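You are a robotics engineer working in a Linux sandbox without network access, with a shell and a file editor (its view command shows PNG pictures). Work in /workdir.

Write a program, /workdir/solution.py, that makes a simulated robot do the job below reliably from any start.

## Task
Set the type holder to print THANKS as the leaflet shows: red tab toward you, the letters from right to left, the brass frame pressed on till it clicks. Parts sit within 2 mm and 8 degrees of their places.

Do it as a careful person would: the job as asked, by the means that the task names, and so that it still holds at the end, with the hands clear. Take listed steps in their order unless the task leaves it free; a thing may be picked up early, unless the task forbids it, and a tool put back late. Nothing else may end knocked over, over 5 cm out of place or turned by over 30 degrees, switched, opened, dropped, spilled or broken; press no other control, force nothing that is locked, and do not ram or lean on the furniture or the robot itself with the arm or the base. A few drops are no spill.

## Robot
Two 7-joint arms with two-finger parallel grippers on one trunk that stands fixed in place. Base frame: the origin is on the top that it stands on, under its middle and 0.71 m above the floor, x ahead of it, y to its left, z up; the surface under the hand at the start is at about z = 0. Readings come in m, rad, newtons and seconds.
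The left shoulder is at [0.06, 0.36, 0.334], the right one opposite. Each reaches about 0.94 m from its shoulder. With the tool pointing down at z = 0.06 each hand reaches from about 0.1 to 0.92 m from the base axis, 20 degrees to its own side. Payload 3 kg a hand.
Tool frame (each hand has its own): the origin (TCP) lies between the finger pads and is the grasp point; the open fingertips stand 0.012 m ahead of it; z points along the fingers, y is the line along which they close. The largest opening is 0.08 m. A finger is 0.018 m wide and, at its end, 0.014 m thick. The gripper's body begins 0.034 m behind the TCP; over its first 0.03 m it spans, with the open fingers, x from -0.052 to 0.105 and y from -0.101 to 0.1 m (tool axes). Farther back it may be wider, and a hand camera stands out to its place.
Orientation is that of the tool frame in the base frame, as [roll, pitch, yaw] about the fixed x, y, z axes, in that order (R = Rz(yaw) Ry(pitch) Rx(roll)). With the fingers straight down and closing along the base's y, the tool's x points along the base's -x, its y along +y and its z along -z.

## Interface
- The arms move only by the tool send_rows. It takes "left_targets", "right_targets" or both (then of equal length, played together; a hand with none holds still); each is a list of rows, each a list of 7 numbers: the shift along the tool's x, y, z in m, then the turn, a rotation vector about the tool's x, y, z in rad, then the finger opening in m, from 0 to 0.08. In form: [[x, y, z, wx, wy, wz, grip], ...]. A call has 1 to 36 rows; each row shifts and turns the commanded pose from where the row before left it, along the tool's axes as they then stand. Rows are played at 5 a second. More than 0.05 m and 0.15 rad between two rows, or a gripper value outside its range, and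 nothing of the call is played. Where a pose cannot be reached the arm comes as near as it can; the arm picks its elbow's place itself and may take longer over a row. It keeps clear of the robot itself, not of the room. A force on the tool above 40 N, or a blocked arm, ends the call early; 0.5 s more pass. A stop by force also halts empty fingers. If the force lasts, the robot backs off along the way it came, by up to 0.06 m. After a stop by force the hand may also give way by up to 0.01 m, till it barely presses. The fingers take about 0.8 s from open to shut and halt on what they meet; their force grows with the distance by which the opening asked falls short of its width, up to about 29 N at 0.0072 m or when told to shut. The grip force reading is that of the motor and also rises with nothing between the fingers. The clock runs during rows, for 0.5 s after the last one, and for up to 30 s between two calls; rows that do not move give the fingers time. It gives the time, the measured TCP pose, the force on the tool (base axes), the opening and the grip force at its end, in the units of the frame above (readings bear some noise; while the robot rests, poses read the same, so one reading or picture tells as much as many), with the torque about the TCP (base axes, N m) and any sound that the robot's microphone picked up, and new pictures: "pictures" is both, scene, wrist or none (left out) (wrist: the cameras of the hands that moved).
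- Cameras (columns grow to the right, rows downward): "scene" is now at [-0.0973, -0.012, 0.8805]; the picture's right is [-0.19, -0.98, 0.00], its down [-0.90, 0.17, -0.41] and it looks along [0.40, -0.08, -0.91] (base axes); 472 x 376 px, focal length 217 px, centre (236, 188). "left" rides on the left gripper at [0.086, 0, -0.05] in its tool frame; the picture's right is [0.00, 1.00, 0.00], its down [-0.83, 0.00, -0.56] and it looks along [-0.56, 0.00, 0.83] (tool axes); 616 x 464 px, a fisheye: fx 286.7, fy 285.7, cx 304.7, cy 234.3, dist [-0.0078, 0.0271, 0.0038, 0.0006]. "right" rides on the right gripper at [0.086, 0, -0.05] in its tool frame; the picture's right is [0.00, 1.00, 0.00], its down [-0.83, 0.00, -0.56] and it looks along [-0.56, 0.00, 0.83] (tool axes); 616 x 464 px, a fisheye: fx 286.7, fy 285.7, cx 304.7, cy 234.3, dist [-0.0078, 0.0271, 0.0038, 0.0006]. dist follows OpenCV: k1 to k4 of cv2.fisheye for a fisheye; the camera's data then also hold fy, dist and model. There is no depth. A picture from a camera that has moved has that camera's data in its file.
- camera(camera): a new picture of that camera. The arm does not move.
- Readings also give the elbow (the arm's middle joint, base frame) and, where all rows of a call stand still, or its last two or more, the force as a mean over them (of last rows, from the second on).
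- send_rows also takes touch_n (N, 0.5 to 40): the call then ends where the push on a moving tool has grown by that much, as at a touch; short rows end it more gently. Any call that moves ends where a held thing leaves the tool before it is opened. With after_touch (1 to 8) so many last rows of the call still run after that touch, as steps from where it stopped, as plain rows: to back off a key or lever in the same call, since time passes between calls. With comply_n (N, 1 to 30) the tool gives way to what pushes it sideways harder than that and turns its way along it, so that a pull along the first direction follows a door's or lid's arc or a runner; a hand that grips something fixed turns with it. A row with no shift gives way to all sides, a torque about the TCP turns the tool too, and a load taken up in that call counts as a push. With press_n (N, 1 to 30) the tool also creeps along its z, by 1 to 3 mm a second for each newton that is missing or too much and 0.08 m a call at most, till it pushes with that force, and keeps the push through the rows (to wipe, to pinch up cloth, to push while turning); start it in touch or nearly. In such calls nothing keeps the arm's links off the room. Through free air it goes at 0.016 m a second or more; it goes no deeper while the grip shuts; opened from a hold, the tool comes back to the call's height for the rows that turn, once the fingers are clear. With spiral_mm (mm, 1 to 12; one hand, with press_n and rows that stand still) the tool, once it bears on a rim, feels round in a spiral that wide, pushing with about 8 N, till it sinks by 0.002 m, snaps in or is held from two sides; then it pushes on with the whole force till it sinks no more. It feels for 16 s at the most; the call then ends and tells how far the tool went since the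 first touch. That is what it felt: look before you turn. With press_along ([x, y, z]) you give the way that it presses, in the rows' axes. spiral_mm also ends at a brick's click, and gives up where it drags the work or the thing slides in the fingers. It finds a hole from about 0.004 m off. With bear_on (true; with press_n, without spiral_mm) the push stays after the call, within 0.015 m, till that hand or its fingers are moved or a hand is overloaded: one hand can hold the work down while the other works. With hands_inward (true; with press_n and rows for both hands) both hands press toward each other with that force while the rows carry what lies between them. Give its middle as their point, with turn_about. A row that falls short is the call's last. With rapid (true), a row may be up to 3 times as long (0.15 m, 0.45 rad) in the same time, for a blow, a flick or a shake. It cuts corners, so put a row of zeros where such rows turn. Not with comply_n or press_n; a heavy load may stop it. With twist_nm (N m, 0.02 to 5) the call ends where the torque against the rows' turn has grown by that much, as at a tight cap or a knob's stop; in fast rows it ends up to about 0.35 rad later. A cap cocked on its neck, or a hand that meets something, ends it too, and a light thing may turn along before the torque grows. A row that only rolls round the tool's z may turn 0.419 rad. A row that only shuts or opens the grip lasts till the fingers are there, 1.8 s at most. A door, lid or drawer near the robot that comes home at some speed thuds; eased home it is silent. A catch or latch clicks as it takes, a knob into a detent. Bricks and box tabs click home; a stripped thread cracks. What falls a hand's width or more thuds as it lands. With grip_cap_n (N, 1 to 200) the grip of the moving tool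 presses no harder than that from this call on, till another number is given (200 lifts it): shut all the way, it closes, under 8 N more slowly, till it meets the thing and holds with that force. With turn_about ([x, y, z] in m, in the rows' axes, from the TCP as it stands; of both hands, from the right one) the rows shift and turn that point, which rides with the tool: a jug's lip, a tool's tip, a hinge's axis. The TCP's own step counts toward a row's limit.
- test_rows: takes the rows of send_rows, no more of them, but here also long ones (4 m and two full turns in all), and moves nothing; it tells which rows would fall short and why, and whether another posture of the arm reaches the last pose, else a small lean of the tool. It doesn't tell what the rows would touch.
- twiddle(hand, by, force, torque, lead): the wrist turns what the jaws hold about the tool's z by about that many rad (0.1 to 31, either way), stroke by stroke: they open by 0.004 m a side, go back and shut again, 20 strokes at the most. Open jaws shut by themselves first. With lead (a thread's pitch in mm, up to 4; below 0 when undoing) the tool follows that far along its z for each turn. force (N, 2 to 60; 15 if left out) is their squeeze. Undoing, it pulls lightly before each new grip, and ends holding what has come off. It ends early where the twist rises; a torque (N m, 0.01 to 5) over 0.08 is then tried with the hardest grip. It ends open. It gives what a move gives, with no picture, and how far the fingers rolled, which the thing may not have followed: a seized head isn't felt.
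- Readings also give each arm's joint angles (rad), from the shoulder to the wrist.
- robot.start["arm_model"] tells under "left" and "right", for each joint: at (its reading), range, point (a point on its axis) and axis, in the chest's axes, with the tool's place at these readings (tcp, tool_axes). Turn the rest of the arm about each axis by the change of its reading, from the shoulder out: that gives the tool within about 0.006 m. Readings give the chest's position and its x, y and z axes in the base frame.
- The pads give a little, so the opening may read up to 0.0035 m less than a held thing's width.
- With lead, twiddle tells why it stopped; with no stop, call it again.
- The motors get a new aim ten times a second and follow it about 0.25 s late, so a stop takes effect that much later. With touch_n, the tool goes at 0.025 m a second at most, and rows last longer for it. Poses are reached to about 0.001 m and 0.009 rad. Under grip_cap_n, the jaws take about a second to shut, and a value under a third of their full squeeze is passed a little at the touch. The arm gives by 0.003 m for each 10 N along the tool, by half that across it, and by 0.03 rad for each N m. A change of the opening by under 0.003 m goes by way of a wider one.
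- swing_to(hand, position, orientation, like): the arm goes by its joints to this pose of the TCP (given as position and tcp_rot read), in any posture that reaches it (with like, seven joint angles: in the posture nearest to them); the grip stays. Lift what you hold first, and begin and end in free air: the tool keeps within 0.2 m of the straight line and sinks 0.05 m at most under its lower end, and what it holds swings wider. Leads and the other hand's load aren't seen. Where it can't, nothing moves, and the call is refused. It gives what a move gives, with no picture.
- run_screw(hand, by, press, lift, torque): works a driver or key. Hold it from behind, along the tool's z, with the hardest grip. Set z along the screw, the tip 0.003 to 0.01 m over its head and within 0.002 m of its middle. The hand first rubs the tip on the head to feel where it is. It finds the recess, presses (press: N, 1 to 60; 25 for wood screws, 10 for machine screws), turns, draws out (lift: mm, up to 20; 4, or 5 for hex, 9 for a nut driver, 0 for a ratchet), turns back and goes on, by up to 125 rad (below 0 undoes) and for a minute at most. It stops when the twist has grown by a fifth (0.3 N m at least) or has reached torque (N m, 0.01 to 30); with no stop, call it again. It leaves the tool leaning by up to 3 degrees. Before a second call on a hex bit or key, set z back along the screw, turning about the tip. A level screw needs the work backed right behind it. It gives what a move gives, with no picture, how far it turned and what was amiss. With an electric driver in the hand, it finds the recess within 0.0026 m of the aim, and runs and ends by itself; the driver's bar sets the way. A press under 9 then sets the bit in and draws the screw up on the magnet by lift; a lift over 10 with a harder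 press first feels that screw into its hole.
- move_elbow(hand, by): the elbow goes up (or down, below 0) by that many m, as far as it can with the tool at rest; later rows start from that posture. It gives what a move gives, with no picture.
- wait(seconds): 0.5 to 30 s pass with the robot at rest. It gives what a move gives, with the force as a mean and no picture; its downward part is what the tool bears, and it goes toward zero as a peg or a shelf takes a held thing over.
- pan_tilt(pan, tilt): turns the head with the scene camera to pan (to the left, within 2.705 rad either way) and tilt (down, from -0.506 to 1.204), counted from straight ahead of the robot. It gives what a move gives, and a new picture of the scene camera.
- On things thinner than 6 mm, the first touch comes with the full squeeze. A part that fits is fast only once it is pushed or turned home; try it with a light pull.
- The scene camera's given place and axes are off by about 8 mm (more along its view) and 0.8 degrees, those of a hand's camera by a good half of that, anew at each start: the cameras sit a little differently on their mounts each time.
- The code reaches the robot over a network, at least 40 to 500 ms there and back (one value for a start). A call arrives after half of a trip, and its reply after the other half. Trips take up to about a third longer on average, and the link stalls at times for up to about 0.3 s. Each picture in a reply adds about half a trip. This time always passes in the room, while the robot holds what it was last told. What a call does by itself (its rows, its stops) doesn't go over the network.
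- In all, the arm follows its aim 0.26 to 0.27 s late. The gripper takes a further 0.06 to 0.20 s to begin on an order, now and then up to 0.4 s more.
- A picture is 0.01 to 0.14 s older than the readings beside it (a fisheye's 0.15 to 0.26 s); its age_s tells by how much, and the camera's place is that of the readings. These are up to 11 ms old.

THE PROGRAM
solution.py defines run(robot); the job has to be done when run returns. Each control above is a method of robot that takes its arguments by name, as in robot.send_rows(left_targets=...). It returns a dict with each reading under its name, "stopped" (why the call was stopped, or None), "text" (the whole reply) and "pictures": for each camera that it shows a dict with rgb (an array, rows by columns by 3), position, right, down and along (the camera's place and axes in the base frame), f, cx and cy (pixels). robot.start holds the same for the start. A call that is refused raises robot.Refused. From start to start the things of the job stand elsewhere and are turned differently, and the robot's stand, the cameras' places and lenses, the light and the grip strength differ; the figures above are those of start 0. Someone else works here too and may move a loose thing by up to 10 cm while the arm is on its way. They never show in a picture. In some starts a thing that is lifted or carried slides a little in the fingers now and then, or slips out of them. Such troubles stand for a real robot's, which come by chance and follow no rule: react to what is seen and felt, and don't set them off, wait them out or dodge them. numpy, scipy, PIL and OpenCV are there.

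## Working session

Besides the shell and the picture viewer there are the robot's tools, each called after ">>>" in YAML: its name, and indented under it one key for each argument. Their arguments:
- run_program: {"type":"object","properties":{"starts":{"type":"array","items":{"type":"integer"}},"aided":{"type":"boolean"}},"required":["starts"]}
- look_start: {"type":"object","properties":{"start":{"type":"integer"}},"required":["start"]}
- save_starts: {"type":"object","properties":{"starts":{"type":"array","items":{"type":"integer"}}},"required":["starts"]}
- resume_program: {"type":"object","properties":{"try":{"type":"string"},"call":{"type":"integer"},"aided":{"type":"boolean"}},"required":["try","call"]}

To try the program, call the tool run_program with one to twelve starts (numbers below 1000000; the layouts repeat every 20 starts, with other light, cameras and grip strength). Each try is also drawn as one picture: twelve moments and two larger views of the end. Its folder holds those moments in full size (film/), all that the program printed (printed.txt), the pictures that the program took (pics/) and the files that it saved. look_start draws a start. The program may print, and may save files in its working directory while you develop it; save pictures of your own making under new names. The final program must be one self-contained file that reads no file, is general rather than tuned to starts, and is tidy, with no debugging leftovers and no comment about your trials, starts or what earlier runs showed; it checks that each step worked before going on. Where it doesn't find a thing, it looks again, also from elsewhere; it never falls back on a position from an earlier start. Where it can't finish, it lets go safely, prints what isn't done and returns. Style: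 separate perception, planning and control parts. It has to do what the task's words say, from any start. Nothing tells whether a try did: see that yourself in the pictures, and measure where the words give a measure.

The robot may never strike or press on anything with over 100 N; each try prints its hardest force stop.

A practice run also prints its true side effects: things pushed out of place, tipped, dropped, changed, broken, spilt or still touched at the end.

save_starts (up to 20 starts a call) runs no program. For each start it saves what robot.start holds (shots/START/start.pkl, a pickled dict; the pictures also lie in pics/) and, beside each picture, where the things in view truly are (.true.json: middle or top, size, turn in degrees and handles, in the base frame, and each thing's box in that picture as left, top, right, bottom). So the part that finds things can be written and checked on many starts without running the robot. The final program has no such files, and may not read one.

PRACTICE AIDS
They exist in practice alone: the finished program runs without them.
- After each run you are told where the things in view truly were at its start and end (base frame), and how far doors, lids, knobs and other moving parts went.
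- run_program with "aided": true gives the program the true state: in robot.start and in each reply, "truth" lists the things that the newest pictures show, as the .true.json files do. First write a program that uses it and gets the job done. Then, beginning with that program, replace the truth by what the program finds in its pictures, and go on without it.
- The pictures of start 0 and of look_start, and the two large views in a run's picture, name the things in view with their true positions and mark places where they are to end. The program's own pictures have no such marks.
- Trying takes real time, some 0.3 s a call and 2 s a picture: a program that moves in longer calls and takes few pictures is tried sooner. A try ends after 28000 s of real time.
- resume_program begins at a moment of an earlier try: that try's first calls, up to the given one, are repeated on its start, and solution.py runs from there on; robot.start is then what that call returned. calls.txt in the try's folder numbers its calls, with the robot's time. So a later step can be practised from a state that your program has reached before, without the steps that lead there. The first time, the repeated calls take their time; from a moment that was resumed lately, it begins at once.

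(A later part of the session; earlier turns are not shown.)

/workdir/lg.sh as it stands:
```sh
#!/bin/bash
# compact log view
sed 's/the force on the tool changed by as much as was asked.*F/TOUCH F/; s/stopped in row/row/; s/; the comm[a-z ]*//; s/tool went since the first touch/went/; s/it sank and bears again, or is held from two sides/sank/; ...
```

>>> run_program:
  starts: [90,91,92,93,94,95,96,97,98,99]
  aided: true

```text
start 90: the program ran to its end; ended at 699 s after 403 calls; force stops 0; side effects: frosted pen/cap was pushed out of place; picture: runs/041_start90/film.png
truly, at the start (base frame, m): type holder middle [0.295, -0.04, 0.023], turned -90.0 degrees; letter h block middle [0.386, -0.117, 0.026], turned 97.0 degrees; letter a block middle [0.444, 0.1, 0.024], turned -129.0 degrees; letter n block middle [0.504, 0.076, 0.014], turned -43.0 degrees; letter k block middle [0.514, -0.009, 0.014], turned -80.0 degrees; letter s block middle [0.274, -0.152, 0.026], turned 33.0 degrees; brass frame middle [0.223, -0.04, 0.02], turned -90.0 degrees; stamp leaflet middle [0.683, 0.14, 0.133], turned -90.0 degrees; olive gel pen cap middle [0.45, 0.114, 0.004], turned 81.0 degrees; phone stand middle [0.452, -0.273, 0.037], turned -114.0 degrees; flask lid middle [0.767, -0.188, 0.147], turned -90.0 degrees; frosted gel pen cap middle [0.369, 0.137, 0.004], turned -102.0 degrees; plain twin-tip pen cap middle [0.372, 0.212, 0.004], turned -142.0 degrees; peach gel pen cap middle [0.357, 0.194, 0.005], turned -170.0 degrees; letter e block middle [0.38, -0.01, 0.026], turned -90.0 degrees; thick marker cap middle [0.342, 0.163, 0.007], turned -125.0 degrees
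truly, at the end (base frame, m): type holder middle [0.295, -0.04, 0.023], turned -90.0 degrees; letter t block middle [0.3, -0.099, 0.036], turned -90.0 degrees; letter h block middle [0.3, -0.075, 0.036], turned 90.0 degrees; letter a block middle [0.3, -0.052, 0.036], turned -90.0 degrees; letter n block middle [0.3, -0.029, 0.036], turned -90.0 degrees; letter k block middle [0.3, -0.005, 0.036], turned -90.0 degrees; letter s block middle [0.3, 0.018, 0.036], turned 90.0 degrees; brass frame middle [0.3, -0.04, 0.03], turned -90.0 degrees; pen holder middle [0.477, 0.526, 0.051], turned -83.0 degrees; wooden pen tray middle [0.285, -0.6, 0.012], turned 0.0 degrees; grey rollerball pen middle [0.334, 0.515, 0.005], turned -92.0 degrees; thick black marker middle [0.332, 0.453, 0.008], turned -97.0 degrees; aqua click pen middle [0.4, 0.456, 0.005], turned -104.0 degrees
truly, parts that move: pen button slides from 0 (shut) to 5 (open) mm: -0 at the start, -0 to -0 on the way, -0 at the end
Looking again: the block is not held as it should be
Looking again: the block is not held as it should be
Looking again: the block is not held as it should be
Done: the holder is set for THANKS and the frame is on.

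start 91: the program ran to its end; ended at 1284 s after 590 calls; force stops 0; side effects: none; picture: runs/041_start91/film.png
truly, at the start (base frame, m): type holder middle [0.245, 0.01, 0.023], turned -90.0 degrees; letter t block middle [0.473, -0.095, 0.014], turned 155.0 degrees; letter h block middle [0.196, -0.164, 0.014], turned -7.0 degrees; letter a block middle [0.353, -0.013, 0.026], turned 158.0 degrees; letter n block middle [0.37, 0.16, 0.015], turned -142.0 degrees; letter k block middle [0.292, -0.145, 0.014], turned -64.0 degrees; letter s block middle [0.341, -0.08, 0.026], turned 178.0 degrees; brass frame middle [0.173, 0.01, 0.02], turned -90.0 degrees; flask lid middle [0.717, -0.138, 0.147], turned -90.0 degrees; vacuum flask middle [0.717, -0.138, 0.073], turned -90.0 degrees; stamp leaflet middle [0.581, 0.253, 0.133], turned -85.0 degrees; remote control middle [0.679, -0.192, 0.007], turned -99.0 degrees; frosted glass bowl middle [0.693, -0.32, 0.021], turned -90.0 degrees; phone stand middle [0.402, -0.223, 0.037], turned -114.0 degrees; olive gel pen cap middle [0.4, 0.163, 0.004], turned 81.0 degrees; letter l block middle [0.393, -0.02, 0.026], turned -90.0 degrees
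truly, at the end (base frame, m): type holder middle [0.245, 0.009, 0.023], turned -90.0 degrees; letter t block middle [0.25, -0.05, 0.036], turned -90.0 degrees; letter h block middle [0.25, -0.026, 0.036], turned 90.0 degrees; letter a block middle [0.25, -0.003, 0.036], turned -91.0 degrees; letter n block middle [0.25, 0.021, 0.036], turned 90.0 degrees; letter k block middle [0.25, 0.044, 0.036], turned -90.0 degrees; letter s block middle [0.25, 0.068, 0.036], turned -91.0 degrees; brass frame middle [0.25, 0.009, 0.03], turned -90.0 degrees; pen holder middle [0.427, 0.576, 0.051], turned -83.0 degrees; grey rollerball pen middle [0.284, 0.565, 0.005], turned -92.0 degrees; aqua click pen middle [0.35, 0.506, 0.005], turned -104.0 degrees; thick black marker middle [0.282, 0.503, 0.008], turned -97.0 degrees; wooden pen tray middle [0.235, -0.55, 0.012], turned 0.0 degrees; black brush pen middle [0.323, 0.484, 0.005], turned -98.0 degrees; black double marker middle [0.317, 0.472, 0.005], turned -99.0 degrees; peach gel pen middle [0.296, 0.465, 0.005], turned -99.0 degrees
truly, parts that move: pen button slides from 0 (shut) to 5 (open) mm: -0 at the start, -0 to -0 on the way, -0 at the end
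Looking again: the block is not held as it should be
Looking again: the block is not held as it should be
Looking again: the block is not held as it should be
Looking again: there is no way to take the block
Looking again: there is no way to take the block
Looking again: the block is not where it was
Done: the holder is set for THANKS and the frame is on.

start 92: the program ran to its end; ended at 1118 s after 602 calls; force stops 0; side effects: none; picture: runs/041_start92/film.png
truly, at the start (base frame, m): type holder middle [0.32, -0.117, 0.023], turned -87.0 degrees; letter t block middle [0.462, -0.155, 0.012], turned 168.0 degrees; letter h block middle [0.518, -0.115, 0.014], turned 113.0 degrees; letter a block middle [0.511, 0.114, 0.014], turned 72.0 degrees; letter n block middle [0.227, 0.129, 0.026], turned 171.0 degrees; letter k block middle [0.436, 0.082, 0.026], turned 175.0 degrees; letter s block middle [0.501, 0.027, 0.014], turned 58.0 degrees; brass frame middle [0.223, 0.01, 0.02], turned -90.0 degrees; stamp leaflet middle [0.656, 0.149, 0.133], turned -92.0 degrees; flask lid middle [0.767, -0.138, 0.147], turned -90.0 degrees; phone stand middle [0.452, -0.223, 0.037], turned -114.0 degrees; olive gel pen cap middle [0.45, 0.164, 0.004], turned 81.0 degrees; frosted glass bowl middle [0.743, -0.32, 0.021], turned -90.0 degrees; vacuum flask middle [0.767, -0.138, 0.073], turned -90.0 degrees; remote control middle [0.729, -0.192, 0.007], turned -99.0 degrees; frosted gel pen cap middle [0.369, 0.187, 0.004], turned -102.0 degrees
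truly, at the end (base frame, m): type holder middle [0.314, -0.041, 0.023], turned -90.0 degrees; letter t block middle [0.319, -0.1, 0.036], turned -90.0 degrees; letter h block middle [0.319, -0.077, 0.036], turned -90.0 degrees; letter a block middle [0.319, -0.053, 0.036], turned -90.0 degrees; letter n block middle [0.319, -0.03, 0.036], turned 90.0 degrees; letter k block middle [0.319, -0.007, 0.036], turned -90.0 degrees; letter s block middle [0.319, 0.017, 0.036], turned -90.0 degrees; brass frame middle [0.319, -0.041, 0.03], turned -91.0 degrees; pen holder middle [0.477, 0.576, 0.051], turned -83.0 degrees; grey rollerball pen middle [0.334, 0.565, 0.005], turned -92.0 degrees; wooden pen tray middle [0.285, -0.55, 0.012], turned 0.0 degrees; thick black marker middle [0.332, 0.503, 0.008], turned -97.0 degrees; aqua click pen middle [0.4, 0.506, 0.005], turned -104.0 degrees; black brush pen middle [0.373, 0.484, 0.005], turned -98.0 degrees; long double marker cap middle [0.302, 0.483, 0.006], turned 81.0 degrees; black double marker middle [0.367, 0.472, 0.005], turned -99.0 degrees
truly, parts that move: pen button slides from 0 (shut) to 5 (open) mm: -0 at the start, -0 to -0 on the way, -0 at the end
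Looking again: the block is not held as it should be
Looking again: the right hand did not get there (stopped in row 15 (right hand): the held thing left the tool)
Looking again: the block is not held as it should be
Looking again: the right hand did not get there (stopped in row 15 (right hand): the held thing left the tool)
Looking again: the right hand did not get there (stopped in row 7 (right hand): the held thing left the tool)
Done: the holder is set for THANKS and the frame is on.

start 93: the program ran to its end; ended at 905 s after 432 calls; force stops 0; side effects: none; picture: runs/041_start93/film.png
truly, at the start (base frame, m): type holder middle [0.313, 0.086, 0.023], turned -92.0 degrees; letter t block middle [0.403, 0.155, 0.026], turned -2.0 degrees; letter h block middle [0.395, 0.244, 0.012], turned 14.0 degrees; letter a block middle [0.504, 0.277, 0.014], turned 175.0 degrees; letter n block middle [0.46, 0.296, 0.012], turned 162.0 degrees; letter k block middle [0.513, -0.01, 0.018], turned -119.0 degrees; letter s block middle [0.392, -0.015, 0.026], turned 81.0 degrees; brass frame middle [0.241, 0.088, 0.02], turned -92.0 degrees; flask lid middle [0.767, -0.038, 0.147], turned -90.0 degrees; phone stand middle [0.452, -0.123, 0.037], turned -114.0 degrees; letter l block middle [0.46, 0.051, 0.026], turned -92.0 degrees; vacuum flask middle [0.767, -0.038, 0.073], turned -90.0 degrees; remote control middle [0.729, -0.092, 0.007], turned -99.0 degrees; letter e block middle [0.399, 0.113, 0.026], turned -92.0 degrees; long grey twin marker cap middle [0.363, 0.427, 0.012], turned -88.0 degrees; charcoal pencil guard middle [0.369, 0.443, 0.004], turned -88.0 degrees
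truly, at the end (base frame, m): type holder middle [0.313, 0.086, 0.023], turned -92.0 degrees; letter t block middle [0.316, 0.028, 0.036], turned -92.0 degrees; letter h block middle [0.316, 0.05, 0.036], turned -92.0 degrees; letter a block middle [0.318, 0.074, 0.036], turned -91.0 degrees; letter n block middle [0.318, 0.097, 0.036], turned 88.0 degrees; letter k block middle [0.319, 0.121, 0.036], turned -92.0 degrees; letter s block middle [0.32, 0.144, 0.036], turned 88.0 degrees; brass frame middle [0.318, 0.086, 0.03], turned -92.0 degrees; pen holder middle [0.477, 0.676, 0.051], turned -83.0 degrees; thick black marker middle [0.332, 0.603, 0.008], turned -97.0 degrees; black double marker middle [0.367, 0.572, 0.005], turned -99.0 degrees; black brush pen middle [0.373, 0.584, 0.005], turned -98.0 degrees; long double marker cap middle [0.302, 0.583, 0.006], turned 81.0 degrees; peach gel pen middle [0.346, 0.565, 0.005], turned -99.0 degrees; grey twin-tip pen middle [0.337, 0.556, 0.004], turned -100.0 degrees; aqua click pen middle [0.4, 0.606, 0.005], turned -104.0 degrees
truly, parts that move: pen button slides from 0 (shut) to 5 (open) mm: -0 at the start, -0 to -0 on the way, -0 at the end; right table drawer slides from 0 (shut) to 280 (open) mm: 0 at the start, 0 to 0 on the way, 0 at the end
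Looking again: the block is not held as it should be
Looking again: the block is not where it was
Looking again: the block is not held as it should be
Looking again: the block is not held as it should be
Done: the holder is set for THANKS and the frame is on.

start 94: the program ran to its end; ended at 1314 s after 610 calls; force stops 1, the hardest at 40 N; side effects: none; picture: runs/041_start94/film.png
truly, at the start (base frame, m): type holder middle [0.305, -0.001, 0.023], turned -92.0 degrees; letter t block middle [0.51, 0.037, 0.018], turned 72.0 degrees; letter h block middle [0.262, -0.121, 0.026], turned 19.0 degrees; letter a block middle [0.331, 0.166, 0.012], turned 157.0 degrees; letter n block middle [0.405, 0.187, 0.014], turned 103.0 degrees; letter k block middle [0.341, -0.124, 0.026], turned -66.0 degrees; letter s block middle [0.455, 0.095, 0.026], turned 111.0 degrees; brass frame middle [0.233, 0.002, 0.02], turned -92.0 degrees; stamp leaflet middle [0.653, 0.178, 0.133], turned -89.0 degrees; olive gel pen cap middle [0.45, 0.164, 0.004], turned 81.0 degrees; plain twin-tip pen cap middle [0.372, 0.262, 0.004], turned -142.0 degrees; sketching pencil guard middle [0.373, 0.309, 0.004], turned -90.0 degrees; long black twin marker cap middle [0.362, 0.281, 0.004], turned -90.0 degrees; long grey twin marker cap middle [0.363, 0.327, 0.012], turned -88.0 degrees; peach gel pen cap middle [0.357, 0.244, 0.005], turned -170.0 degrees; long fine liner cap middle [0.361, 0.301, 0.005], turned -90.0 degrees
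truly, at the end (base frame, m): type holder middle [0.306, -0.003, 0.023], turned -92.0 degrees; letter t block middle [0.309, -0.062, 0.036], turned -92.0 degrees; letter h block middle [0.31, -0.038, 0.036], turned 88.0 degrees; letter a block middle [0.31, -0.015, 0.036], turned -92.0 degrees; letter n block middle [0.311, 0.009, 0.036], turned 88.0 degrees; letter k block middle [0.312, 0.032, 0.036], turned -92.0 degrees; letter s block middle [0.313, 0.055, 0.036], turned 88.0 degrees; brass frame middle [0.311, -0.003, 0.03], turned -92.0 degrees; pen holder middle [0.477, 0.576, 0.051], turned -83.0 degrees; grey rollerball pen middle [0.334, 0.565, 0.005], turned -92.0 degrees; wooden pen tray middle [0.285, -0.55, 0.012], turned 0.0 degrees; thick black marker middle [0.332, 0.503, 0.008], turned -97.0 degrees; aqua click pen middle [0.4, 0.506, 0.005], turned -104.0 degrees; black brush pen middle [0.373, 0.484, 0.005], turned -98.0 degrees; peach gel pen middle [0.346, 0.465, 0.005], turned -99.0 degrees; grey twin-tip pen middle [0.337, 0.456, 0.004], turned -100.0 degrees
truly, parts that move: pen button slides from 0 (shut) to 5 (open) mm: -0 at the start, -0 to -0 on the way, -0 at the end
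Looking again: the block is not held as it should be
Looking again: the block is not held as it should be
Looking again: there is no way to take the block
Looking again: there is no way to take the block
Looking again: the block is not held as it should be
Looking again: there is no way to take the block
Done: the holder is set for THANKS and the frame is on.

start 95: the program ran to its end; ended at 1307 s after 547 calls; force stops 0; side effects: none; picture: runs/041_start95/film.png
truly, at the start (base frame, m): type holder middle [0.295, -0.09, 0.023], turned -90.0 degrees; letter t block middle [0.491, 0.071, 0.012], turned 177.0 degrees; letter h block middle [0.353, -0.105, 0.026], turned 166.0 degrees; letter a block middle [0.501, -0.078, 0.014], turned 42.0 degrees; letter n block middle [0.385, 0.059, 0.014], turned 28.0 degrees; letter k block middle [0.522, -0.152, 0.014], turned 78.0 degrees; letter s block middle [0.357, -0.209, 0.026], turned 153.0 degrees; brass frame middle [0.223, -0.09, 0.02], turned -90.0 degrees; stamp leaflet middle [0.653, 0.136, 0.133], turned -84.0 degrees; phone stand middle [0.452, -0.323, 0.037], turned -114.0 degrees; olive gel pen cap middle [0.45, 0.064, 0.004], turned 81.0 degrees; flask lid middle [0.767, -0.238, 0.147], turned -90.0 degrees; frosted gel pen cap middle [0.369, 0.087, 0.004], turned -102.0 degrees; letter e block middle [0.38, -0.06, 0.026], turned -90.0 degrees; plain twin-tip pen cap middle [0.372, 0.162, 0.004], turned -142.0 degrees; letter l block middle [0.443, -0.12, 0.026], turned -90.0 degrees
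truly, at the end (base frame, m): type holder middle [0.294, -0.089, 0.023], turned -90.0 degrees; letter t block middle [0.299, -0.148, 0.036], turned -90.0 degrees; letter h block middle [0.3, -0.124, 0.036], turned -90.0 degrees; letter a block middle [0.299, -0.1, 0.036], turned -90.0 degrees; letter n block middle [0.299, -0.077, 0.036], turned 90.0 degrees; letter k block middle [0.299, -0.054, 0.036], turned -90.0 degrees; letter s block middle [0.299, -0.03, 0.036], turned -90.0 degrees; brass frame middle [0.299, -0.089, 0.03], turned -90.0 degrees; pen holder middle [0.477, 0.475, 0.051], turned -84.0 degrees; wooden pen tray middle [0.285, -0.65, 0.012], turned 0.0 degrees; sponge middle [0.27, 0.74, 0.016]; grey rollerball pen middle [0.334, 0.465, 0.005], turned -92.0 degrees
Looking again: the block is not where it was
Looking again: the block is not held as it should be
Looking again: the block is not held as it should be
Looking again: the block is not held as it should be
Looking again: the H is not to be seen
Looking again: the frame is not held as it should be
Done: the holder is set for THANKS and the frame is on.

start 96: the program ran to its end; ended at 775 s after 435 calls; force stops 0; side effects: none; picture: runs/041_start96/film.png
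truly, at the start (base frame, m): type holder middle [0.232, -0.055, 0.023], turned -87.0 degrees; letter t block middle [0.312, -0.177, 0.026], turned 11.0 degrees; letter h block middle [0.409, -0.209, 0.01], turned 122.0 degrees; letter a block middle [0.374, 0.144, 0.01], turned 31.0 degrees; letter n block middle [0.489, -0.146, 0.014], turned 0.0 degrees; letter k block middle [0.473, -0.105, 0.014], turned -105.0 degrees; letter s block middle [0.262, 0.056, 0.026], turned -7.0 degrees; brass frame middle [0.16, -0.058, 0.02], turned -87.0 degrees; stamp leaflet middle [0.595, 0.193, 0.133], turned -79.0 degrees; phone stand middle [0.402, -0.273, 0.037], turned -114.0 degrees; flask lid middle [0.717, -0.188, 0.147], turned -90.0 degrees; olive gel pen cap middle [0.4, 0.114, 0.004], turned 81.0 degrees; frosted glass bowl middle [0.693, -0.37, 0.021], turned -90.0 degrees; remote control middle [0.679, -0.242, 0.007], turned -99.0 degrees; vacuum flask middle [0.717, -0.188, 0.073], turned -90.0 degrees; frosted gel pen cap middle [0.319, 0.137, 0.004], turned -102.0 degrees
truly, at the end (base frame, m): type holder middle [0.231, -0.055, 0.023], turned -87.0 degrees; letter t block middle [0.239, -0.113, 0.036], turned -87.0 degrees; letter h block middle [0.238, -0.089, 0.036], turned -87.0 degrees; letter a block middle [0.236, -0.067, 0.036], turned -87.0 degrees; letter n block middle [0.235, -0.043, 0.036], turned 93.0 degrees; letter k block middle [0.234, -0.02, 0.036], turned -88.0 degrees; letter s block middle [0.232, 0.004, 0.036], turned -87.0 degrees; brass frame middle [0.236, -0.055, 0.03], turned -87.0 degrees; pen holder middle [0.427, 0.525, 0.051], turned -84.0 degrees; wooden pen tray middle [0.235, -0.6, 0.012], turned 0.0 degrees;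 grey rollerball pen middle [0.284, 0.515, 0.005], turned -92.0 degrees; aqua click pen middle [0.35, 0.456, 0.005], turned -104.0 degrees; wiping cloth middle [0.475, -0.62, 0.001], its own corners [[0.376, -0.512, 0.001], [0.365, -0.705, 0.003], [0.561, -0.719, 0.004], [0.573, -0.525, 0.003]], 100% lying open; thick black marker middle [0.282, 0.453, 0.008], turned -97.0 degrees; black brush pen middle [0.323, 0.434, 0.005], turned -98.0 degrees
truly, parts that move: pen button slides from 0 (shut) to 5 (open) mm: -0 at the start, -0 to -0 on the way, -0 at the end
Looking again: the block is not held as it should be
Looking again: the block is not held as it should be
Looking again: the block is not held as it should be
Done: the holder is set for THANKS and the frame is on.

start 97: the program ran to its end; ended at 795 s after 387 calls; force stops 0; side effects: none; picture: runs/041_start97/film.png
truly, at the start (base frame, m): type holder middle [0.245, 0.06, 0.023], turned -90.0 degrees; letter t block middle [0.344, 0.26, 0.01], turned 60.0 degrees; letter h block middle [0.306, -0.009, 0.026], turned 168.0 degrees; letter a block middle [0.319, -0.057, 0.026], turned -19.0 degrees; letter n block middle [0.257, -0.069, 0.026], turned 42.0 degrees; letter k block middle [0.455, 0.127, 0.014], turned -70.0 degrees; letter s block middle [0.407, -0.093, 0.014], turned 108.0 degrees; brass frame middle [0.158, 0.137, 0.017], turned -95.0 degrees; stamp leaflet middle [0.59, 0.202, 0.133], turned -90.0 degrees; flask lid middle [0.717, -0.088, 0.147], turned -90.0 degrees; phone stand middle [0.402, -0.173, 0.037], turned -114.0 degrees; frosted glass bowl middle [0.693, -0.27, 0.021], turned -90.0 degrees; remote control middle [0.679, -0.142,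 0.007], turned -99.0 degrees; vacuum flask middle [0.717, -0.088, 0.073], turned -90.0 degrees; wiping cloth middle [0.475, -0.52, 0.001], its own corners [[0.376, -0.412, 0.001], [0.365, -0.605, 0.003], [0.561, -0.619, 0.004], [0.573, -0.425, 0.003]], 100% lying open; olive gel pen cap middle [0.4, 0.214, 0.004], turned 81.0 degrees
truly, at the end (base frame, m): type holder middle [0.245, 0.059, 0.023], turned -90.0 degrees; letter t block middle [0.25, 0.001, 0.036], turned -90.0 degrees; letter h block middle [0.25, 0.024, 0.036], turned 90.0 degrees; letter a block middle [0.25, 0.047, 0.036], turned -90.0 degrees; letter n block middle [0.25, 0.071, 0.036], turned 90.0 degrees; letter k block middle [0.25, 0.094, 0.036], turned -91.0 degrees; letter s block middle [0.25, 0.117, 0.036], turned 89.0 degrees; brass frame middle [0.25, 0.059, 0.03], turned -90.0 degrees; pen holder middle [0.427, 0.626, 0.051], turned -83.0 degrees; aqua click pen middle [0.35, 0.556, 0.005], turned -104.0 degrees; grey rollerball pen middle [0.284, 0.615, 0.005], turned -92.0 degrees; thick black marker middle [0.282, 0.553, 0.008], turned -97.0 degrees; black brush pen middle [0.323, 0.534, 0.005], turned -98.0 degrees; olive gel pen middle [0.283, 0.579, 0.004], turned -94.0 degrees; black double marker middle [0.317, 0.522, 0.005], turned -99.0 degrees; peach gel pen middle [0.296, 0.515, 0.005], turned -99.0 degrees
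truly, parts that move: pen button slides from 0 (shut) to 5 (open) mm: -0 at the start, -0 to -0 on the way, -0 at the end
Looking again: the block is not held as it should be
Looking again: the block is not held as it should be
Looking again: the block is not held as it should be
Done: the holder is set for THANKS and the frame is on.

start 98: the program ran to its end; ended at 1348 s after 552 calls; force stops 0; side effects: none; picture: runs/041_start98/film.png
truly, at the start (base frame, m): type holder middle [0.295, 0.01, 0.023], turned -90.0 degrees; letter t block middle [0.361, 0.171, 0.012], turned -26.0 degrees; letter h block middle [0.422, 0.095, 0.026], turned 39.0 degrees; letter a block middle [0.446, -0.145, 0.01], turned 133.0 degrees; letter n block middle [0.392, -0.115, 0.026], turned -17.0 degrees; letter k block middle [0.298, -0.153, 0.014], turned -55.0 degrees; letter s block middle [0.499, 0.018, 0.018], turned 114.0 degrees; brass frame middle [0.223, 0.01, 0.02], turned -90.0 degrees; stamp leaflet middle [0.648, 0.219, 0.133], turned -94.0 degrees; flask lid middle [0.767, -0.138, 0.147], turned -90.0 degrees; olive gel pen cap middle [0.45, 0.164, 0.004], turned 81.0 degrees; vacuum flask middle [0.767, -0.138, 0.073], turned -90.0 degrees; frosted gel pen cap middle [0.37, 0.19, 0.004], turned -97.0 degrees; remote control middle [0.729, -0.192, 0.007], turned -99.0 degrees; plain twin-tip pen cap middle [0.372, 0.262, 0.004], turned -142.0 degrees; peach gel pen cap middle [0.357, 0.244, 0.005], turned -170.0 degrees
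truly, at the end (base frame, m): type holder middle [0.295, 0.01, 0.023], turned -90.0 degrees; letter t block middle [0.3, -0.048, 0.036], turned -90.0 degrees; letter h block middle [0.3, -0.026, 0.036], turned 90.0 degrees; letter a block middle [0.414, -0.176, 0.012], turned 151.0 degrees; letter n block middle [0.392, -0.115, 0.026], turned -17.0 degrees; letter k block middle [0.298, -0.153, 0.014], turned -55.0 degrees; letter s block middle [0.499, 0.018, 0.018], turned 114.0 degrees; brass frame middle [0.223, 0.01, 0.02], turned -90.0 degrees; pen holder middle [0.477, 0.576, 0.051], turned -83.0 degrees; grey rollerball pen middle [0.334, 0.565, 0.005], turned -92.0 degrees; wooden pen tray middle [0.285, -0.55, 0.012], turned 0.0 degrees; olive gel pen middle [0.333, 0.529, 0.004], turned -94.0 degrees; thick black marker middle [0.332, 0.503, 0.008], turned -97.0 degrees; aqua click pen middle [0.4, 0.506, 0.005], turned -104.0 degrees; black brush pen middle [0.373, 0.484, 0.005], turned -98.0 degrees; black double marker middle [0.367, 0.472, 0.005], turned -99.0 degrees
truly, parts that move: pen button slides from 0 (shut) to 5 (open) mm: -0 at the start, -0 to -0 on the way, -0 at the end; right table drawer slides from 0 (shut) to 280 (open) mm: 0 at the start, 0 to 0 on the way, 0 at the end
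Looking again: the block is not held as it should be
Looking again: there is no way to take the block
Looking again: there is no way to take the block
Looking again: there is no way to take the block
Looking again: there is no way to take the block
Looking again: there is no way to take the block
Looking again: there is no way to take the block
Looking again: there is no way to take the block
Looking again: there is no way to take the block
Looking again: there is no way to take the block
Looking again: there is no way to take the block
Looking again: there is no way to take the block
Looking again: there is no way to take the block
Looking again: there is no way to take the block
Not done: letters not set: A N K S; the frame is not on.

start 99: the program ran to its end; ended at 935 s after 502 calls; force stops 0; side effects: none; picture: runs/041_start99/film.png
truly, at the start (base frame, m): type holder middle [0.287, 0.001, 0.023], turned -88.0 degrees; letter t block middle [0.273, -0.129, 0.026], turned 149.0 degrees; letter h block middle [0.518, -0.113, 0.014], turned 45.0 degrees; letter a block middle [0.402, -0.14, 0.014], turned -100.0 degrees; letter n block middle [0.27, 0.119, 0.026], turned -147.0 degrees; letter k block middle [0.522, 0.0, 0.014], turned -131.0 degrees; letter s block middle [0.408, 0.117, 0.026], turned -27.0 degrees; brass frame middle [0.216, -0.001, 0.02], turned -88.0 degrees; flask lid middle [0.767, -0.138, 0.147], turned -90.0 degrees; vacuum flask middle [0.767, -0.138, 0.073], turned -90.0 degrees; remote control middle [0.729, -0.192, 0.007], turned -99.0 degrees; frosted glass bowl middle [0.743, -0.32, 0.021], turned -90.0 degrees; long grey twin marker cap middle [0.363, 0.327, 0.012], turned -88.0 degrees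; phone stand middle [0.452, -0.223, 0.037], turned -114.0 degrees; sketching pencil guard middle [0.373, 0.309, 0.004], turned -90.0 degrees; plain twin-tip pen cap middle [0.372, 0.262, 0.004], turned -142.0 degrees
truly, at the end (base frame, m): type holder middle [0.287, 0.001, 0.023], turned -89.0 degrees; letter t block middle [0.294, -0.057, 0.036], turned -89.0 degrees; letter h block middle [0.293, -0.034, 0.036], turned -89.0 degrees; letter a block middle [0.293, -0.011, 0.036], turned -89.0 degrees; letter n block middle [0.292, 0.012, 0.036], turned 91.0 degrees; letter k block middle [0.291, 0.036, 0.036], turned -89.0 degrees; letter s block middle [0.291, 0.06, 0.036], turned -89.0 degrees; brass frame middle [0.292, 0.001, 0.03], turned -89.0 degrees; pen holder middle [0.477, 0.576, 0.051], turned -83.0 degrees; wooden pen tray middle [0.285, -0.55, 0.012], turned 0.0 degrees; grey rollerball pen middle [0.334, 0.565, 0.005], turned -92.0 degrees; thick black marker middle [0.332, 0.503, 0.008], turned -97.0 degrees; aqua click pen middle [0.4, 0.506, 0.005], turned -104.0 degrees; black brush pen middle [0.373, 0.484, 0.005], turned -98.0 degrees; peach gel pen middle [0.346, 0.465, 0.005], turned -99.0 degrees; grey twin-tip pen middle [0.337, 0.456, 0.004], turned -100.0 degrees
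truly, parts that move: pen button slides from 0 (shut) to 5 (open) mm: -0 at the start, -0 to -0 on the way, -0 at the end
Looking again: the block is not held as it should be
Looking again: the block is not held as it should be
Looking again: the block is not held as it should be
Looking again: the block is not held as it should be
Done: the holder is set for THANKS and the frame is on.
```

```bash
cd /workdir; for s in 90 98; do echo == $s; ./lg.sh 041_start$s 190 | grep -E "SCENE|PLAN|TROUBLE|READ|DROPPED|test:|out of reach|FAILED|STRAIGHT" | head -24; done; for r in runs/041_start*; do ./lg.sh $(basename $r) 200 | grep -E "felt|pressed 10" ; done | sed 's/.*\] *felt //; s/.*pressed 10.*}/SP/' | tr '\n' ';' | sed 's/True //g;s/False//g'
```

```text
== 90
[54 84s] SCENE filled set() holder [299.9,-40.1,33.9] -90.0 frame [222.8,-40.1,26.5] t0 A@444,99,23t13 K@514,-9,12t0 N@504,76,12t0 E@380,-10,24t0 H@386,-117,24t0 L@443,-70,24t0 S@274,-152,24
[58 107s] PLAN block T tilt0 right c0.7 w20/32 y45p-5>y180p-5 SEAT
[83 150s] PLAN block H tilt0 left c0.7 w20/32 y-83p-0>y-90p0 SEAT
[104 184s] PLAN block A tilt13 right c0.7 w20/32 y52p11>y90p-0 SEAT
[129 213s] PLAN block N tilt0 right c0.7 w20/32 y137p-0>y90p-0 SEAT
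[152 244s] PLAN block K tilt0 right c0.0 w20/32 y9p-0>y-0p0 lean0 rest0 at [454.6,34.8] later 0.7
[161 253s] DROPPED K at [455.0,35.0,74.5]
[164 256s] TROUBLE the block is not held as it should be
[194 306s] SCENE filled {0,1,2,3} holder [299.8,-40.3,34.0] -90.0 frame [222.7,-40.4,26.5] t0 E@380,-10,24t0 L@443,-70,24t0 K@453,35,24t0 S@274,-152,24t0
[198 328s] PLAN block K tilt0 right c0.7 w20/32 y90p0>y90p0 SEAT
[206 337s] DROPPED K at [330.7,8.2,94.6]
[209 340s] TROUBLE the block is not held as it should be
[240 393s] SCENE filled {0,1,2,3} holder [300.0,-40.2,34.0] -90.0 frame [222.8,-40.4,26.5] t0 None@352,7,25t100 E@381,-11,24t0 L@443,-70,24t0 S@274,-152,24t0
[243 416s]   READ None -> K
[249 430s] PLAN block K tilt102 right c1.1 w20/32 y179p-27>y90p51 lean24 rest0 at [394.0,49.5] later 0.7
[255 439s] DROPPED K at [385.8,46.0,76.2]
[258 442s] TROUBLE the block is not held as it should be
[289 501s] SCENE filled {0,1,2,3} holder [299.9,-40.1,34.0] -90.1 frame [222.7,-40.2,26.5] t0 None@371,132,16t122 E@381,-11,24t0 L@443,-70,24t0 S@274,-152,24t0
[292 522s]   READ None -> K
[296 529s] PLAN block K tilt123 right c0.0 w20/32 y106p-13>y90p3 lean4 rest103 at [394.1,-100.5] later 1.0
[316 561s]   test: right hand would fall short: row 5,6,7 (row 5: joint 1 at its end (1 is at the shoulder); short by 0.054 m and 0.471 rad; another posture of the arm reaches the last po
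[320 571s]   STRAIGHTENED [138,-37,-115,159,13,-6,-88] -> [58,13,-22,149,95,31,-142]
[321 571s] PLAN block K tilt103 right c0.7 w20/32 y90p-33>y90p54 lean16 rest0 at [364.1,49.5] later 0.7
[340 596s] PLAN block K tilt0 right c0.7 w20/32 y-0p0>y90p0 SEAT
== 98
[54 97s] SCENE filled set() holder [299.9,9.9,34.0] -90.0 frame [222.8,10.0,26.5] t0 None@446,-144,10t89 S@498,18,17t32 None@360,169,13t101 E@380,40,24t0 H@422,95,24t0 K@298,-153,12t0 L@443,
[57 127s]   READ None -> A
[68 154s] PLAN block None tilt102 right c2.2 w20/32 y63p37>y135p-37 lean28 rest0 at [439.6,-80.1] later 0.7
[87 194s]   READ None -> T
[91 197s] PLAN block T tilt0 right c0.7 w20/32 y136p-0>y-0p0 SEAT
[112 230s] PLAN block H tilt0 right c0.7 w20/32 y39p-0>y90p-0 SEAT
[134 270s] PLAN block A tilt90 left c1.0 w20/32 y-115p-10>y-45p-10 lean0 rest90 at [439.6,-80.1] later 1.3
[140 278s] DROPPED A at [444.2,-139.9,66.9]
[143 282s] TROUBLE the block is not held as it should be
[173 338s] SCENE filled {0,1} holder [300.0,9.5,34.0] -90.1 frame [222.8,9.8,26.5] t0 None@412,-177,13t102 S@498,18,18t33 E@380,40,24t0 K@298,-153,12t0 L@443,-20,24t0 N@392,-115,24t0
[176 364s]   READ None -> A
[176 364s] TROUBLE there is no way to take the block
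[205 419s] SCENE filled {0,1} holder [300.1,9.9,33.9] -90.0 frame [222.8,10.1,26.5] t0 None@413,-177,13t102 S@498,18,17t33 K@298,-153,12t0 E@380,40,24t0 L@443,-20,24t0 N@392,-115,24t0
[208 444s]   READ None -> A
[208 444s] TROUBLE there is no way to take the block
[236 496s] SCENE filled {0,1} holder [300.0,9.7,33.9] -89.9 frame [222.7,9.9,26.5] t0 None@413,-178,13t102 S@498,18,17t32 K@298,-153,12t0 E@380,40,24t0 L@443,-20,24t0 N@392,-115,24t0
[239 516s]   READ None -> A
[239 516s] TROUBLE there is no way to take the block
[267 570s] SCENE filled {0,1} holder [300.1,9.8,34.0] -90.0 frame [222.9,10.2,26.5] t0 None@413,-177,13t102 S@498,18,17t32 E@380,40,24t0 K@298,-153,12t0 L@443,-18,24t9 N@392,-115,24t0 None@2
[270 603s]   READ None -> A
[270 603s] TROUBLE there is no way to take the block
[298 656s] SCENE filled {0,1} holder [300.0,9.7,34.0] -90.1 frame [222.8,10.0,26.5] t0 None@413,-177,13t102 S@498,18,17t33 E@380,40,24t0 K@298,-153,12t0 L@443,-20,24t0 N@392,-115,24t0
[301 681s]   READ None -> A
[301 681s] TROUBLE there is no way to take the block
[0.6,0,12.3];SP [-0.4,-0.3,0.3] ;[-0.1,0,0.4];[0.5,-0.1,11.8];SP [0,-0.2,0.6] ;[0.6,-0.2,11.8];SP [-0.3,0.2,0.3] ;[-0.3,0.5,7.0];SP [0.8,1.3,0.5] ;[0.1,0,0.3];[-0.2,-0.4,10.8];SP [-0.2,-1.0,0.1] ;[-0.3,-0.2,0.2];[0,-0.3,0.5];[0.1,0.5,0.5];[0.2,0,1.0];[0.5,0.5,0.6];[-0.3,-0.6,0];[0.9,-0.5,1.2];[0.1,-0.4,12.8];SP [0,1.1,1.8] ; [0.2,0.4,0.9];[0.2,0,0.8];[-0.7,0,0.6];[1.1,0.1,0.1];[-0.4,-0.1,11.3];SP [-0.4,0,0] ;[0.2,-0.4,0.4];[0.1,0.3,0.6];[0.7,-0.1,0.6];[0.4,0.6,0.5];[1.3,-0.8,11.4];SP [1.1,-0.2,0.1] ;[0.8,0.8,11.5];SP [-0.1,-0.1,0.2] ;[0.7,-0.6,11.9];SP [-0.4,0.4,0.5] ;[0.4,-0.2,11.4];SP [-0.1,-0.8,-0.6] ;[0.8,1.0,12.1];SP [0.7,0.2,0.5] ;[-0.7,0,10.8];SP [-0.1,1.0,0.1] ;[0.2,-0.3,0.3];[0.6,-0.5,0.3];[0.5,-0.8,11.2];SP [-1.0,0.3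,0.2] ;[0,0,0.3];[-1.1,0.4,12.2];SP [-0.1,0.5,0] ;[0.1,-0.2,11.0];SP [-0.1,1.2,0.2] ;[0.2,0.1,0.9];[-0.1,0.1,0.1];[0.2,-1.1,12.3];SP [-0.4,-0.9,0.1] ;[0.3,0.1,0.6];[0.4,-0.6,11.6];SP [-1.1,-0.4,0.9] ;[0,-1.1,11.9];SP [-0.4,0.5,0] ;[-0.8,0.1,0];[0.2,0.8,0.6];[0.5,0.2,0.4];[-0.3,0.2,0.6];[-0.4,0.1,0.8];[-0.4,0.3,0.5];[0.8,-0.3,11.3];SP [0.7,0.4,0.1] ;[0.4,0.4,0.5];[-0.2,0.1,11.9];SP [-1.3,0.6,0.4] ;[0.6,0.1,1.3];[0.6,-0.8,11.8];SP [0.5,-0.6,0.3] ;[0.6,0.4,0.6];[-0.1,0.7,0.6];[0.6,0.8,0.8];
```

```bash
cd /workdir; for s in 91 94 95; do echo == $s; ./lg.sh 041_start$s 230 | grep -E "SCENE|PLAN|TROUBLE|READ|DROPPED|test:|out of reach|FAILED|STRAIGHT|force" | head -42; done
```

```text
== 91
[55 95s] SCENE filled set() holder [250.0,10.0,34.0] -90.0 frame [172.9,10.0,26.5] t0 None@371,159,16t96 None@196,-165,16t179 E@330,40,24t0 A@353,-13,24t0 L@393,-20,24t0 S@341,-80,24t0 K@292,-145,12t0 T@473,-95,12t0
[59 124s] PLAN block T tilt0 right c0.7 w20/32 y65p-5>y180p-5 SEAT
[66 136s] DROPPED T at [264.0,-47.8,95.5]
[69 139s] TROUBLE the block is not held as it should be
[100 199s] SCENE filled set() holder [250.0,9.9,34.0] -90.0 frame [173.0,9.8,26.5] t0 None@371,159,16t97 None@196,-165,16t180 E@330,40,24t0 A@353,-13,24t0 S@341,-80,24t0 None@393,-20,24t0 T@264,-48,46t0
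[104 231s] PLAN block T tilt0 left c0.7 w20/32 y-188p0>y-180p0 SEAT
[111 240s] DROPPED T at [251.8,-48.1,94.2]
[114 244s] TROUBLE the block is not held as it should be
[144 303s] SCENE filled set() holder [250.1,10.1,34.0] -90.0 frame [172.9,10.0,26.5] t0 None@371,159,15t97 None@196,-165,15t179 E@330,40,24t0 L@393,-20,24t0 A@353,-13,24t0 S@341,-80,24t0 None@212,-47,21t94 K@292,-145,12t0
[147 338s]   READ None -> N
[151 349s] PLAN block None tilt179 right c0.5 w20/32 y83p40>y135p-25 lean12 rest103 at [389.4,40.0] later 1.0
[159 361s] DROPPED None at [394.2,33.3,89.0]
[162 365s] TROUBLE the block is not held as it should be
[193 426s] SCENE filled set() holder [250.1,10.2,34.0] -90.0 frame [173.0,10.1,26.5] t0 None@371,160,15t95 E@330,40,24t0 K@292,-145,12t0 A@353,-13,24t0 L@393,-20,24t0 S@341,-80,24t0 H@498,-26,12t0 None@203,13,25t95
[196 465s]   READ None -> N
[199 472s] TROUBLE the block is not where it was
[199 472s]   v6 again block FAILED truth letter t [-43.4,61.4,-15.1] tilt 62
[199 472s] TROUBLE there is no way to take the block
[200 474s]   >> right hand out of reach,approached as far as the arm can: row 2 (row 2: joint 5,6 at its end (1 is at the shoulder); short  F [[0.5,0.7,-0.3]]
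[201 475s]   >> right hand out of reach,approached as far as the arm can: row 1 (row 1: joint 5,6 at its end (1 is at the shoulder); short  F [[-0.2,0.5,-0.2]]
[202 476s]   >> right hand out of reach,approached as far as the arm can: row 1 (row 1: joint 5,6 at its end (1 is at the shoulder); short  F [[0.1,0.6,0.5]]
[229 528s] SCENE filled set() holder [250.2,10.1,34.0] -90.0 frame [173.1,10.2,26.5] t0 None@371,159,16t97 L@393,-20,24t0 E@330,40,24t0 A@353,-13,24t0 S@341,-80,24t0 H@498,-26,12t0 None@214,-56,18t88 K@292,-145,12t0
[232 561s]   READ None -> N
[232 561s] TROUBLE there is no way to take the block
[261 625s] SCENE filled set() holder [250.1,10.0,34.1] -90.0 frame [172.9,9.9,26.6] t0 None@371,159,16t96 None@249,-49,42t116 E@330,40,24t0 S@341,-80,24t0 A@353,-13,24t0 H@498,-26,12t0 L@393,-20,24t0 K@292,-145,12t0
[264 663s]   READ None -> N
[265 663s]   test: right hand would fall short: row 4,5 (row 4: joint 5,6 at its end (1 is at the shoulder); short by 0.01 m and 0.157 rad; another posture of the arm reaches the last pos
[277 699s] PLAN block None tilt116 left c0.2 w20/32 y-177p-1>y-165p12 lean0 rest103 at [344.7,99.8] later 1.0
[299 737s] PLAN block None tilt103 right c1.0 w20/32 y196p-28>y-0p51 lean24 rest0 at [389.5,-95.3] later 0.7
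[323 791s] PLAN block None tilt0 right c0.0 w20/32 y-0p0>y90p0 lean0 rest0 at [404.5,-95.3] later 0.7
[335 810s] TROUBLE the block is not where it was
[335 810s]   v17 again block FAILED truth letter t [-1.5,4.7,-0.1] tilt 180
[364 865s] SCENE filled set() holder [250.1,9.6,34.0] -90.0 frame [173.0,10.0,26.5] t0 None@371,159,15t96 E@330,40,24t0 L@393,-20,24t0 S@341,-80,24t0 A@353,-13,24t0 H@498,-26,12t0 None@406,-101,28t180 K@292,-145,12t0
[367 891s]   READ None -> N
[374 915s] PLAN block None tilt180 left c0.4 w20/32 y-91p40>y-60p-29 lean8 rest103 at [389.6,99.8] later 1.2
[385 933s]   >> left hand out of reach,approached as far as the arm can: row 10 (row 10: joint 6 at its end (1 is at the shoulder); short by F [[-0.9,-0.1,0.8]]
[394 956s]   READ None -> T
[398 959s] PLAN block T tilt104 right c1.2 w20/32 y119p-29>y105p51 lean24 rest0 at [404.5,39.8] later 0.7
[418 1000s] PLAN block T tilt0 left c0.7 w20/32 y-164p-0>y-90p0 SEAT
[440 1033s] PLAN block H tilt0 left c1.4 w20/32 y-97p20>y-90p20 SEAT
[462 1065s] PLAN block A tilt0 left c0.7 w20/32 y-202p0>y-90p0 SEAT
[481 1108s] PLAN block N tilt97 right c2.3 w28/40 y49p-2>y180p26 lean4 rest90 at [329.6,99.9] later 1.3
== 94
[55 103s] SCENE filled set() holder [310.3,-1.4,34.0] -92.3 frame [233.3,1.6,26.5] t0 None@331,167,13t103 T@509,37,16t34 N@405,187,12t0 E@392,25,24t0 L@452,-37,24t0 S@455,95,24t0 K@341,-124,24t0 H@262,-120,24t0
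[59 133s] PLAN block T tilt34 right c0.5 w20/32 y-17p-6>y90p-32 lean8 rest0 at [403.2,-50.1] later 0.7
[79 175s] PLAN block T tilt0 right c0.7 w20/32 y91p0>y178p0 SEAT
[86 186s] DROPPED T at [353.2,-54.3,92.2]
[89 190s] TROUBLE the block is not held as it should be
[119 249s] SCENE filled set() holder [310.4,-1.4,34.0] -92.2 frame [233.4,1.4,26.4] t0 None@331,167,13t103 N@405,187,12t0 E@391,25,24t0 S@455,95,24t0 L@452,-37,24t0 T@353,-54,24t0 H@262,-121,24t0 K@341,-124,24t0
[123 283s] PLAN block T tilt0 right c2.8 w20/35 y138p-15>y-12p-15 lean0 rest0 at [432.1,-81.3] later 0.7
[130 292s]   >> row 1 (right hand): the force on the tool passed its limit at 40 N (the readings are from after the stop); the com F [[0.7,-0.2,-0.1]]
[141 314s] PLAN block T tilt0 right c0.5 w20/32 y81p10>y75p10 lean0 rest0 at [417.1,-80.8] later 0.7
[159 338s] PLAN block T tilt0 right c0.7 w20/32 y165p0>y-2p0 SEAT
[181 383s] PLAN block H tilt0 left c0.7 w20/32 y-161p-0>y-92p0 SEAT
[189 396s] DROPPED H at [303.8,-44.0,106.0]
[192 399s] TROUBLE the block is not held as it should be
[223 459s] SCENE filled {0} holder [310.3,-1.3,34.0] -92.2 frame [233.2,1.5,26.5] t0 None@331,167,13t103 E@391,25,24t0 N@405,187,12t0 None@267,4,35t119 S@455,95,24t0 L@452,-37,24t0 K@341,-123,24t0
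[226 490s]   READ None -> A
[229 494s] TROUBLE there is no way to take the block
[258 559s] SCENE filled {0} holder [310.3,-1.5,34.0] -92.2 frame [233.3,1.5,26.5] t0 None@331,167,13t103 E@391,26,24t0 N@405,187,12t0 None@267,4,33t112 S@455,95,24t0 L@452,-37,24t0 K@341,-124,24t0
[261 586s]   READ None -> A
[264 590s] TROUBLE there is no way to take the block
[265 597s]   >> right hand out of reach,approached as far as the arm can: row 3 (row 3: joint 5,6 at its end (1 is at the shoulder); short  F [[-0.5,-1.5,0]]
[266 598s]   >> right hand out of reach,approached as far as the arm can: row 1 (row 1: joint 5,6 at its end (1 is at the shoulder); short  F [[0.1,0.4,-0.4]]
[267 599s]   >> right hand out of reach,approached as far as the arm can: row 1 (row 1: joint 5,6 at its end (1 is at the shoulder); short  F [[0.6,-0.2,-0.7]]
[294 655s] SCENE filled {0} holder [310.5,-1.5,34.0] -92.2 frame [233.5,1.5,26.5] t0 None@332,167,13t103 N@405,187,12t0 E@391,25,24t0 None@267,4,35t120 L@452,-37,24t0 S@455,95,24t0 K@341,-124,24t0
[297 683s]   READ None -> A
[301 688s]   test: right hand would fall short: row 1,2,3,4 (row 1: joint 5,6 at its end (1 is at the shoulder); short by 0.043 m and 0.541 rad; another posture of the arm reaches the l
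[302 688s]   test: right hand would fall short: row 1,2,3 (row 1: joint 5,6 at its end (1 is at the shoulder); short by 0.043 m and 0.541 rad; another posture of the arm reaches the last
[303 697s]   >> right hand out of reach,approached as far as the arm can: row 3 (row 3: joint 5,6 at its end (1 is at the shoulder); short  F [[0.4,0.2,-0.4]]
[304 698s]   >> right hand out of reach,approached as far as the arm can: row 1 (row 1: joint 5,6 at its end (1 is at the shoulder); short  F [[0.4,0.3,-0.4]]
[305 699s]   >> right hand out of reach,approached as far as the arm can: row 1 (row 1: joint 5,6 at its end (1 is at the shoulder); short  F [[0.7,-0.5,0]]
[310 709s] PLAN block None tilt121 left c2.2 w26/31 y-31p8>y-135p-17 lean8 rest90 at [446.2,-96.5] later 1.5
[318 720s] DROPPED None at [264.2,9.0,91.1]
[321 724s] TROUBLE the block is not held as it should be
[351 782s] SCENE filled {0} holder [310.4,-1.5,33.9] -92.2 frame [233.3,1.4,26.5] t0 None@331,167,13t103 None@268,3,33t113 N@405,187,12t0 E@392,25,24t0 S@455,95,24t0 L@452,-37,24t0 K@341,-124,24t0 None@274,32,21t92
[354 812s]   READ None -> A
[354 812s] TROUBLE there is no way to take the block
[383 880s] SCENE filled {0} holder [310.4,-1.4,33.9] -92.2 frame [233.2,1.5,26.4] t0 None@331,167,13t102 N@405,187,12t0 None@268,4,34t121 E@391,25,24t0 L@452,-37,24t0 S@455,95,24t0 K@341,-124,24t0
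[386 905s]   READ None -> A
[392 923s] PLAN block None tilt121 left c0.8 w26/38 y-11p21>y0p-6 lean4 rest90 at [401.9,-80.0] later 1.5
[409 959s]   READ None -> H
[414 975s]   test: right hand would fall short: row 6,7,8 (row 6: joint 1,2 at its end (1 is at the shoulder); short by 0.06 m and 0.75 rad; another posture of the arm reaches the last p
[418 990s]   STRAIGHTENED [147,-53,-115,125,-35,64,-122] -> [37,25,-4,126,21,58,-164]
[419 990s] PLAN block H tilt91 right c1.5 w20/32 y180p-31>y90p56 lean4 rest0 at [377.7,71.1] later 0.7
== 95
[53 109s] SCENE filled set() holder [299.9,-90.3,34.0] -90.0 frame [222.7,-90.3,26.5] t0 None@490,69,12t102 K@522,-152,12t0 N@385,59,12t0 H@353,-105,24t0 A@501,-78,12t0 E@380,-60,24t0 L@443,-120,24t0 S@357,-209,24t0
[62 159s] PLAN block None tilt103 left c3.0 w28/33 y-2p0>y-105p-0 lean0 rest103 at [439.5,-180.3] later 1.1
[80 201s] TROUBLE the block is not where it was
[80 201s]   v4 again block FAILED truth letter l [-2.9,-61.4,-2.1] tilt 0
[86 216s] PLAN block None tilt103 right c0.8 w20/32 y164p-33>y90p54 lean16 rest0 at [439.5,14.7] later 0.7
[87 218s] TROUBLE the block is not where it was
[87 218s]   v5 again block FAILED truth letter l [-2.9,-61.4,-2.1] tilt 0
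[115 283s] SCENE filled set() holder [299.7,-90.1,33.9] -90.0 frame [222.6,-90.1,26.5] t0 None@380,-149,24t102 E@380,-60,24t0 H@353,-105,24t0 K@522,-152,12t0 N@385,59,12t0 A@501,-78,12t0 S@357,-209,24t0 L@443,-120,24t0
[118 320s]   READ None -> T
[123 334s]   test: right hand would fall short: row 6,7,8 (row 6: joint 1 at its end (1 is at the shoulder); short by 0.043 m and 0.419 rad; another posture of the arm reaches the last po
[127 348s]   STRAIGHTENED [131,-38,-115,146,-24,41,-115] -> [39,14,-13,144,36,46,-158]
[128 348s] PLAN block T tilt103 right c1.0 w20/32 y153p-28>y90p55 lean20 rest0 at [424.4,14.7] later 0.7
[135 360s] DROPPED T at [409.2,-82.7,79.4]
[138 364s] TROUBLE the block is not held as it should be
[169 431s] SCENE filled set() holder [299.9,-90.0,34.0] -90.0 frame [222.9,-90.2,26.5] t0 None@415,-91,25t102 E@380,-60,24t0 H@353,-105,24t0 N@385,59,12t0 K@522,-152,12t0 L@443,-120,24t0 A@501,-78,12t0 S@357,-209,24t0
[177 479s]   test: right hand would fall short: row 5,6,7 (row 5: joint 1,2 at its end (1 is at the shoulder); short by 0.036 m and 0.454 rad; another posture of the arm reaches the last
[181 494s]   STRAIGHTENED [141,-35,-120,145,-20,25,-91] -> [47,16,-14,142,51,36,-140]
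[182 494s] PLAN block None tilt103 right c1.4 w20/32 y128p-23>y90p56 lean24 rest0 at [424.3,15.0] later 0.7
[190 507s] DROPPED None at [427.1,-50.6,80.2]
[193 511s] TROUBLE the block is not held as it should be
[224 575s] SCENE filled set() holder [299.8,-90.1,34.0] -90.0 frame [222.8,-90.1,26.5] t0 None@448,-94,25t101 E@380,-60,24t0 H@353,-105,24t0 N@385,59,12t0 K@522,-152,12t0 L@443,-123,24t0 S@357,-209,24t0 A@501,-78,12t0
[227 612s]   READ None -> T
[231 615s] PLAN block T tilt102 left c1.8 w20/32 y-114p-27>y-195p51 lean24 rest0 at [424.4,14.5] later 0.7
[248 646s] PLAN block T tilt0 left c0.7 w20/32 y-105p-0>y-90p0 SEAT
[255 658s] DROPPED T at [342.2,-108.2,91.8]
[258 663s] TROUBLE the block is not held as it should be
[288 729s] SCENE filled set() holder [299.9,-90.2,33.9] -90.0 frame [222.8,-90.2,26.5] t0 T@332,-106,42t61 E@380,-60,24t0 N@385,59,12t0 L@443,-123,24t0 A@501,-78,12t0 S@357,-209,24t0 K@522,-152,12t0
[292 765s] PLAN block T tilt61 left c1.2 w20/32 y-188p50>y-180p-10 SEAT
[310 795s] TROUBLE the H is not to be seen
[339 859s] SCENE filled {0} holder [299.9,-90.1,33.9] -90.0 frame [222.8,-90.3,26.5] t0 E@380,-60,24t0 H@353,-105,24t0 K@522,-152,12t0 A@501,-78,12t0 N@385,59,12t0 L@443,-123,24t0 S@357,-209,24t0
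[343 894s] PLAN block H tilt0 left c0.7 w20/32 y-193p0>y-90p0 SEAT
[364 931s] PLAN block A tilt0 left c1.6 w20/32 y42p-0>y-90p0 SEAT
[387 973s] PLAN block N tilt0 left c0.7 w20/32 y-151p0>y-90p0 SEAT
[413 1024s] PLAN block K tilt0 right c0.0 w20/32 y168p-0>y-0p0 lean0 rest0 at [439.5,-15.4] later 0.7
[435 1072s] PLAN block K tilt0 right c0.7 w20/32 y90p0>y90p-0 SEAT
[462 1122s] PLAN block S tilt0 left c0.7 w20/32 y-207p-0>y-90p0 SEAT
[485 1163s] PLAN frame None tilt0 left c2.5 w54/59 y-90p0>y-90p0 SEAT
[491 1172s] TROUBLE the frame is not held as it should be
[522 1240s] SCENE filled {0,1,2,3,4,5} holder [298.9,-89.0,34.0] -89.9 frame [222.0,-90.6,26.5] t0 E@380,-60,24t0 L@443,-123,24t0
[526 1268s] PLAN frame None tilt0 left c2.6 w54/59 y-90p0>y-90p0 SEAT
```

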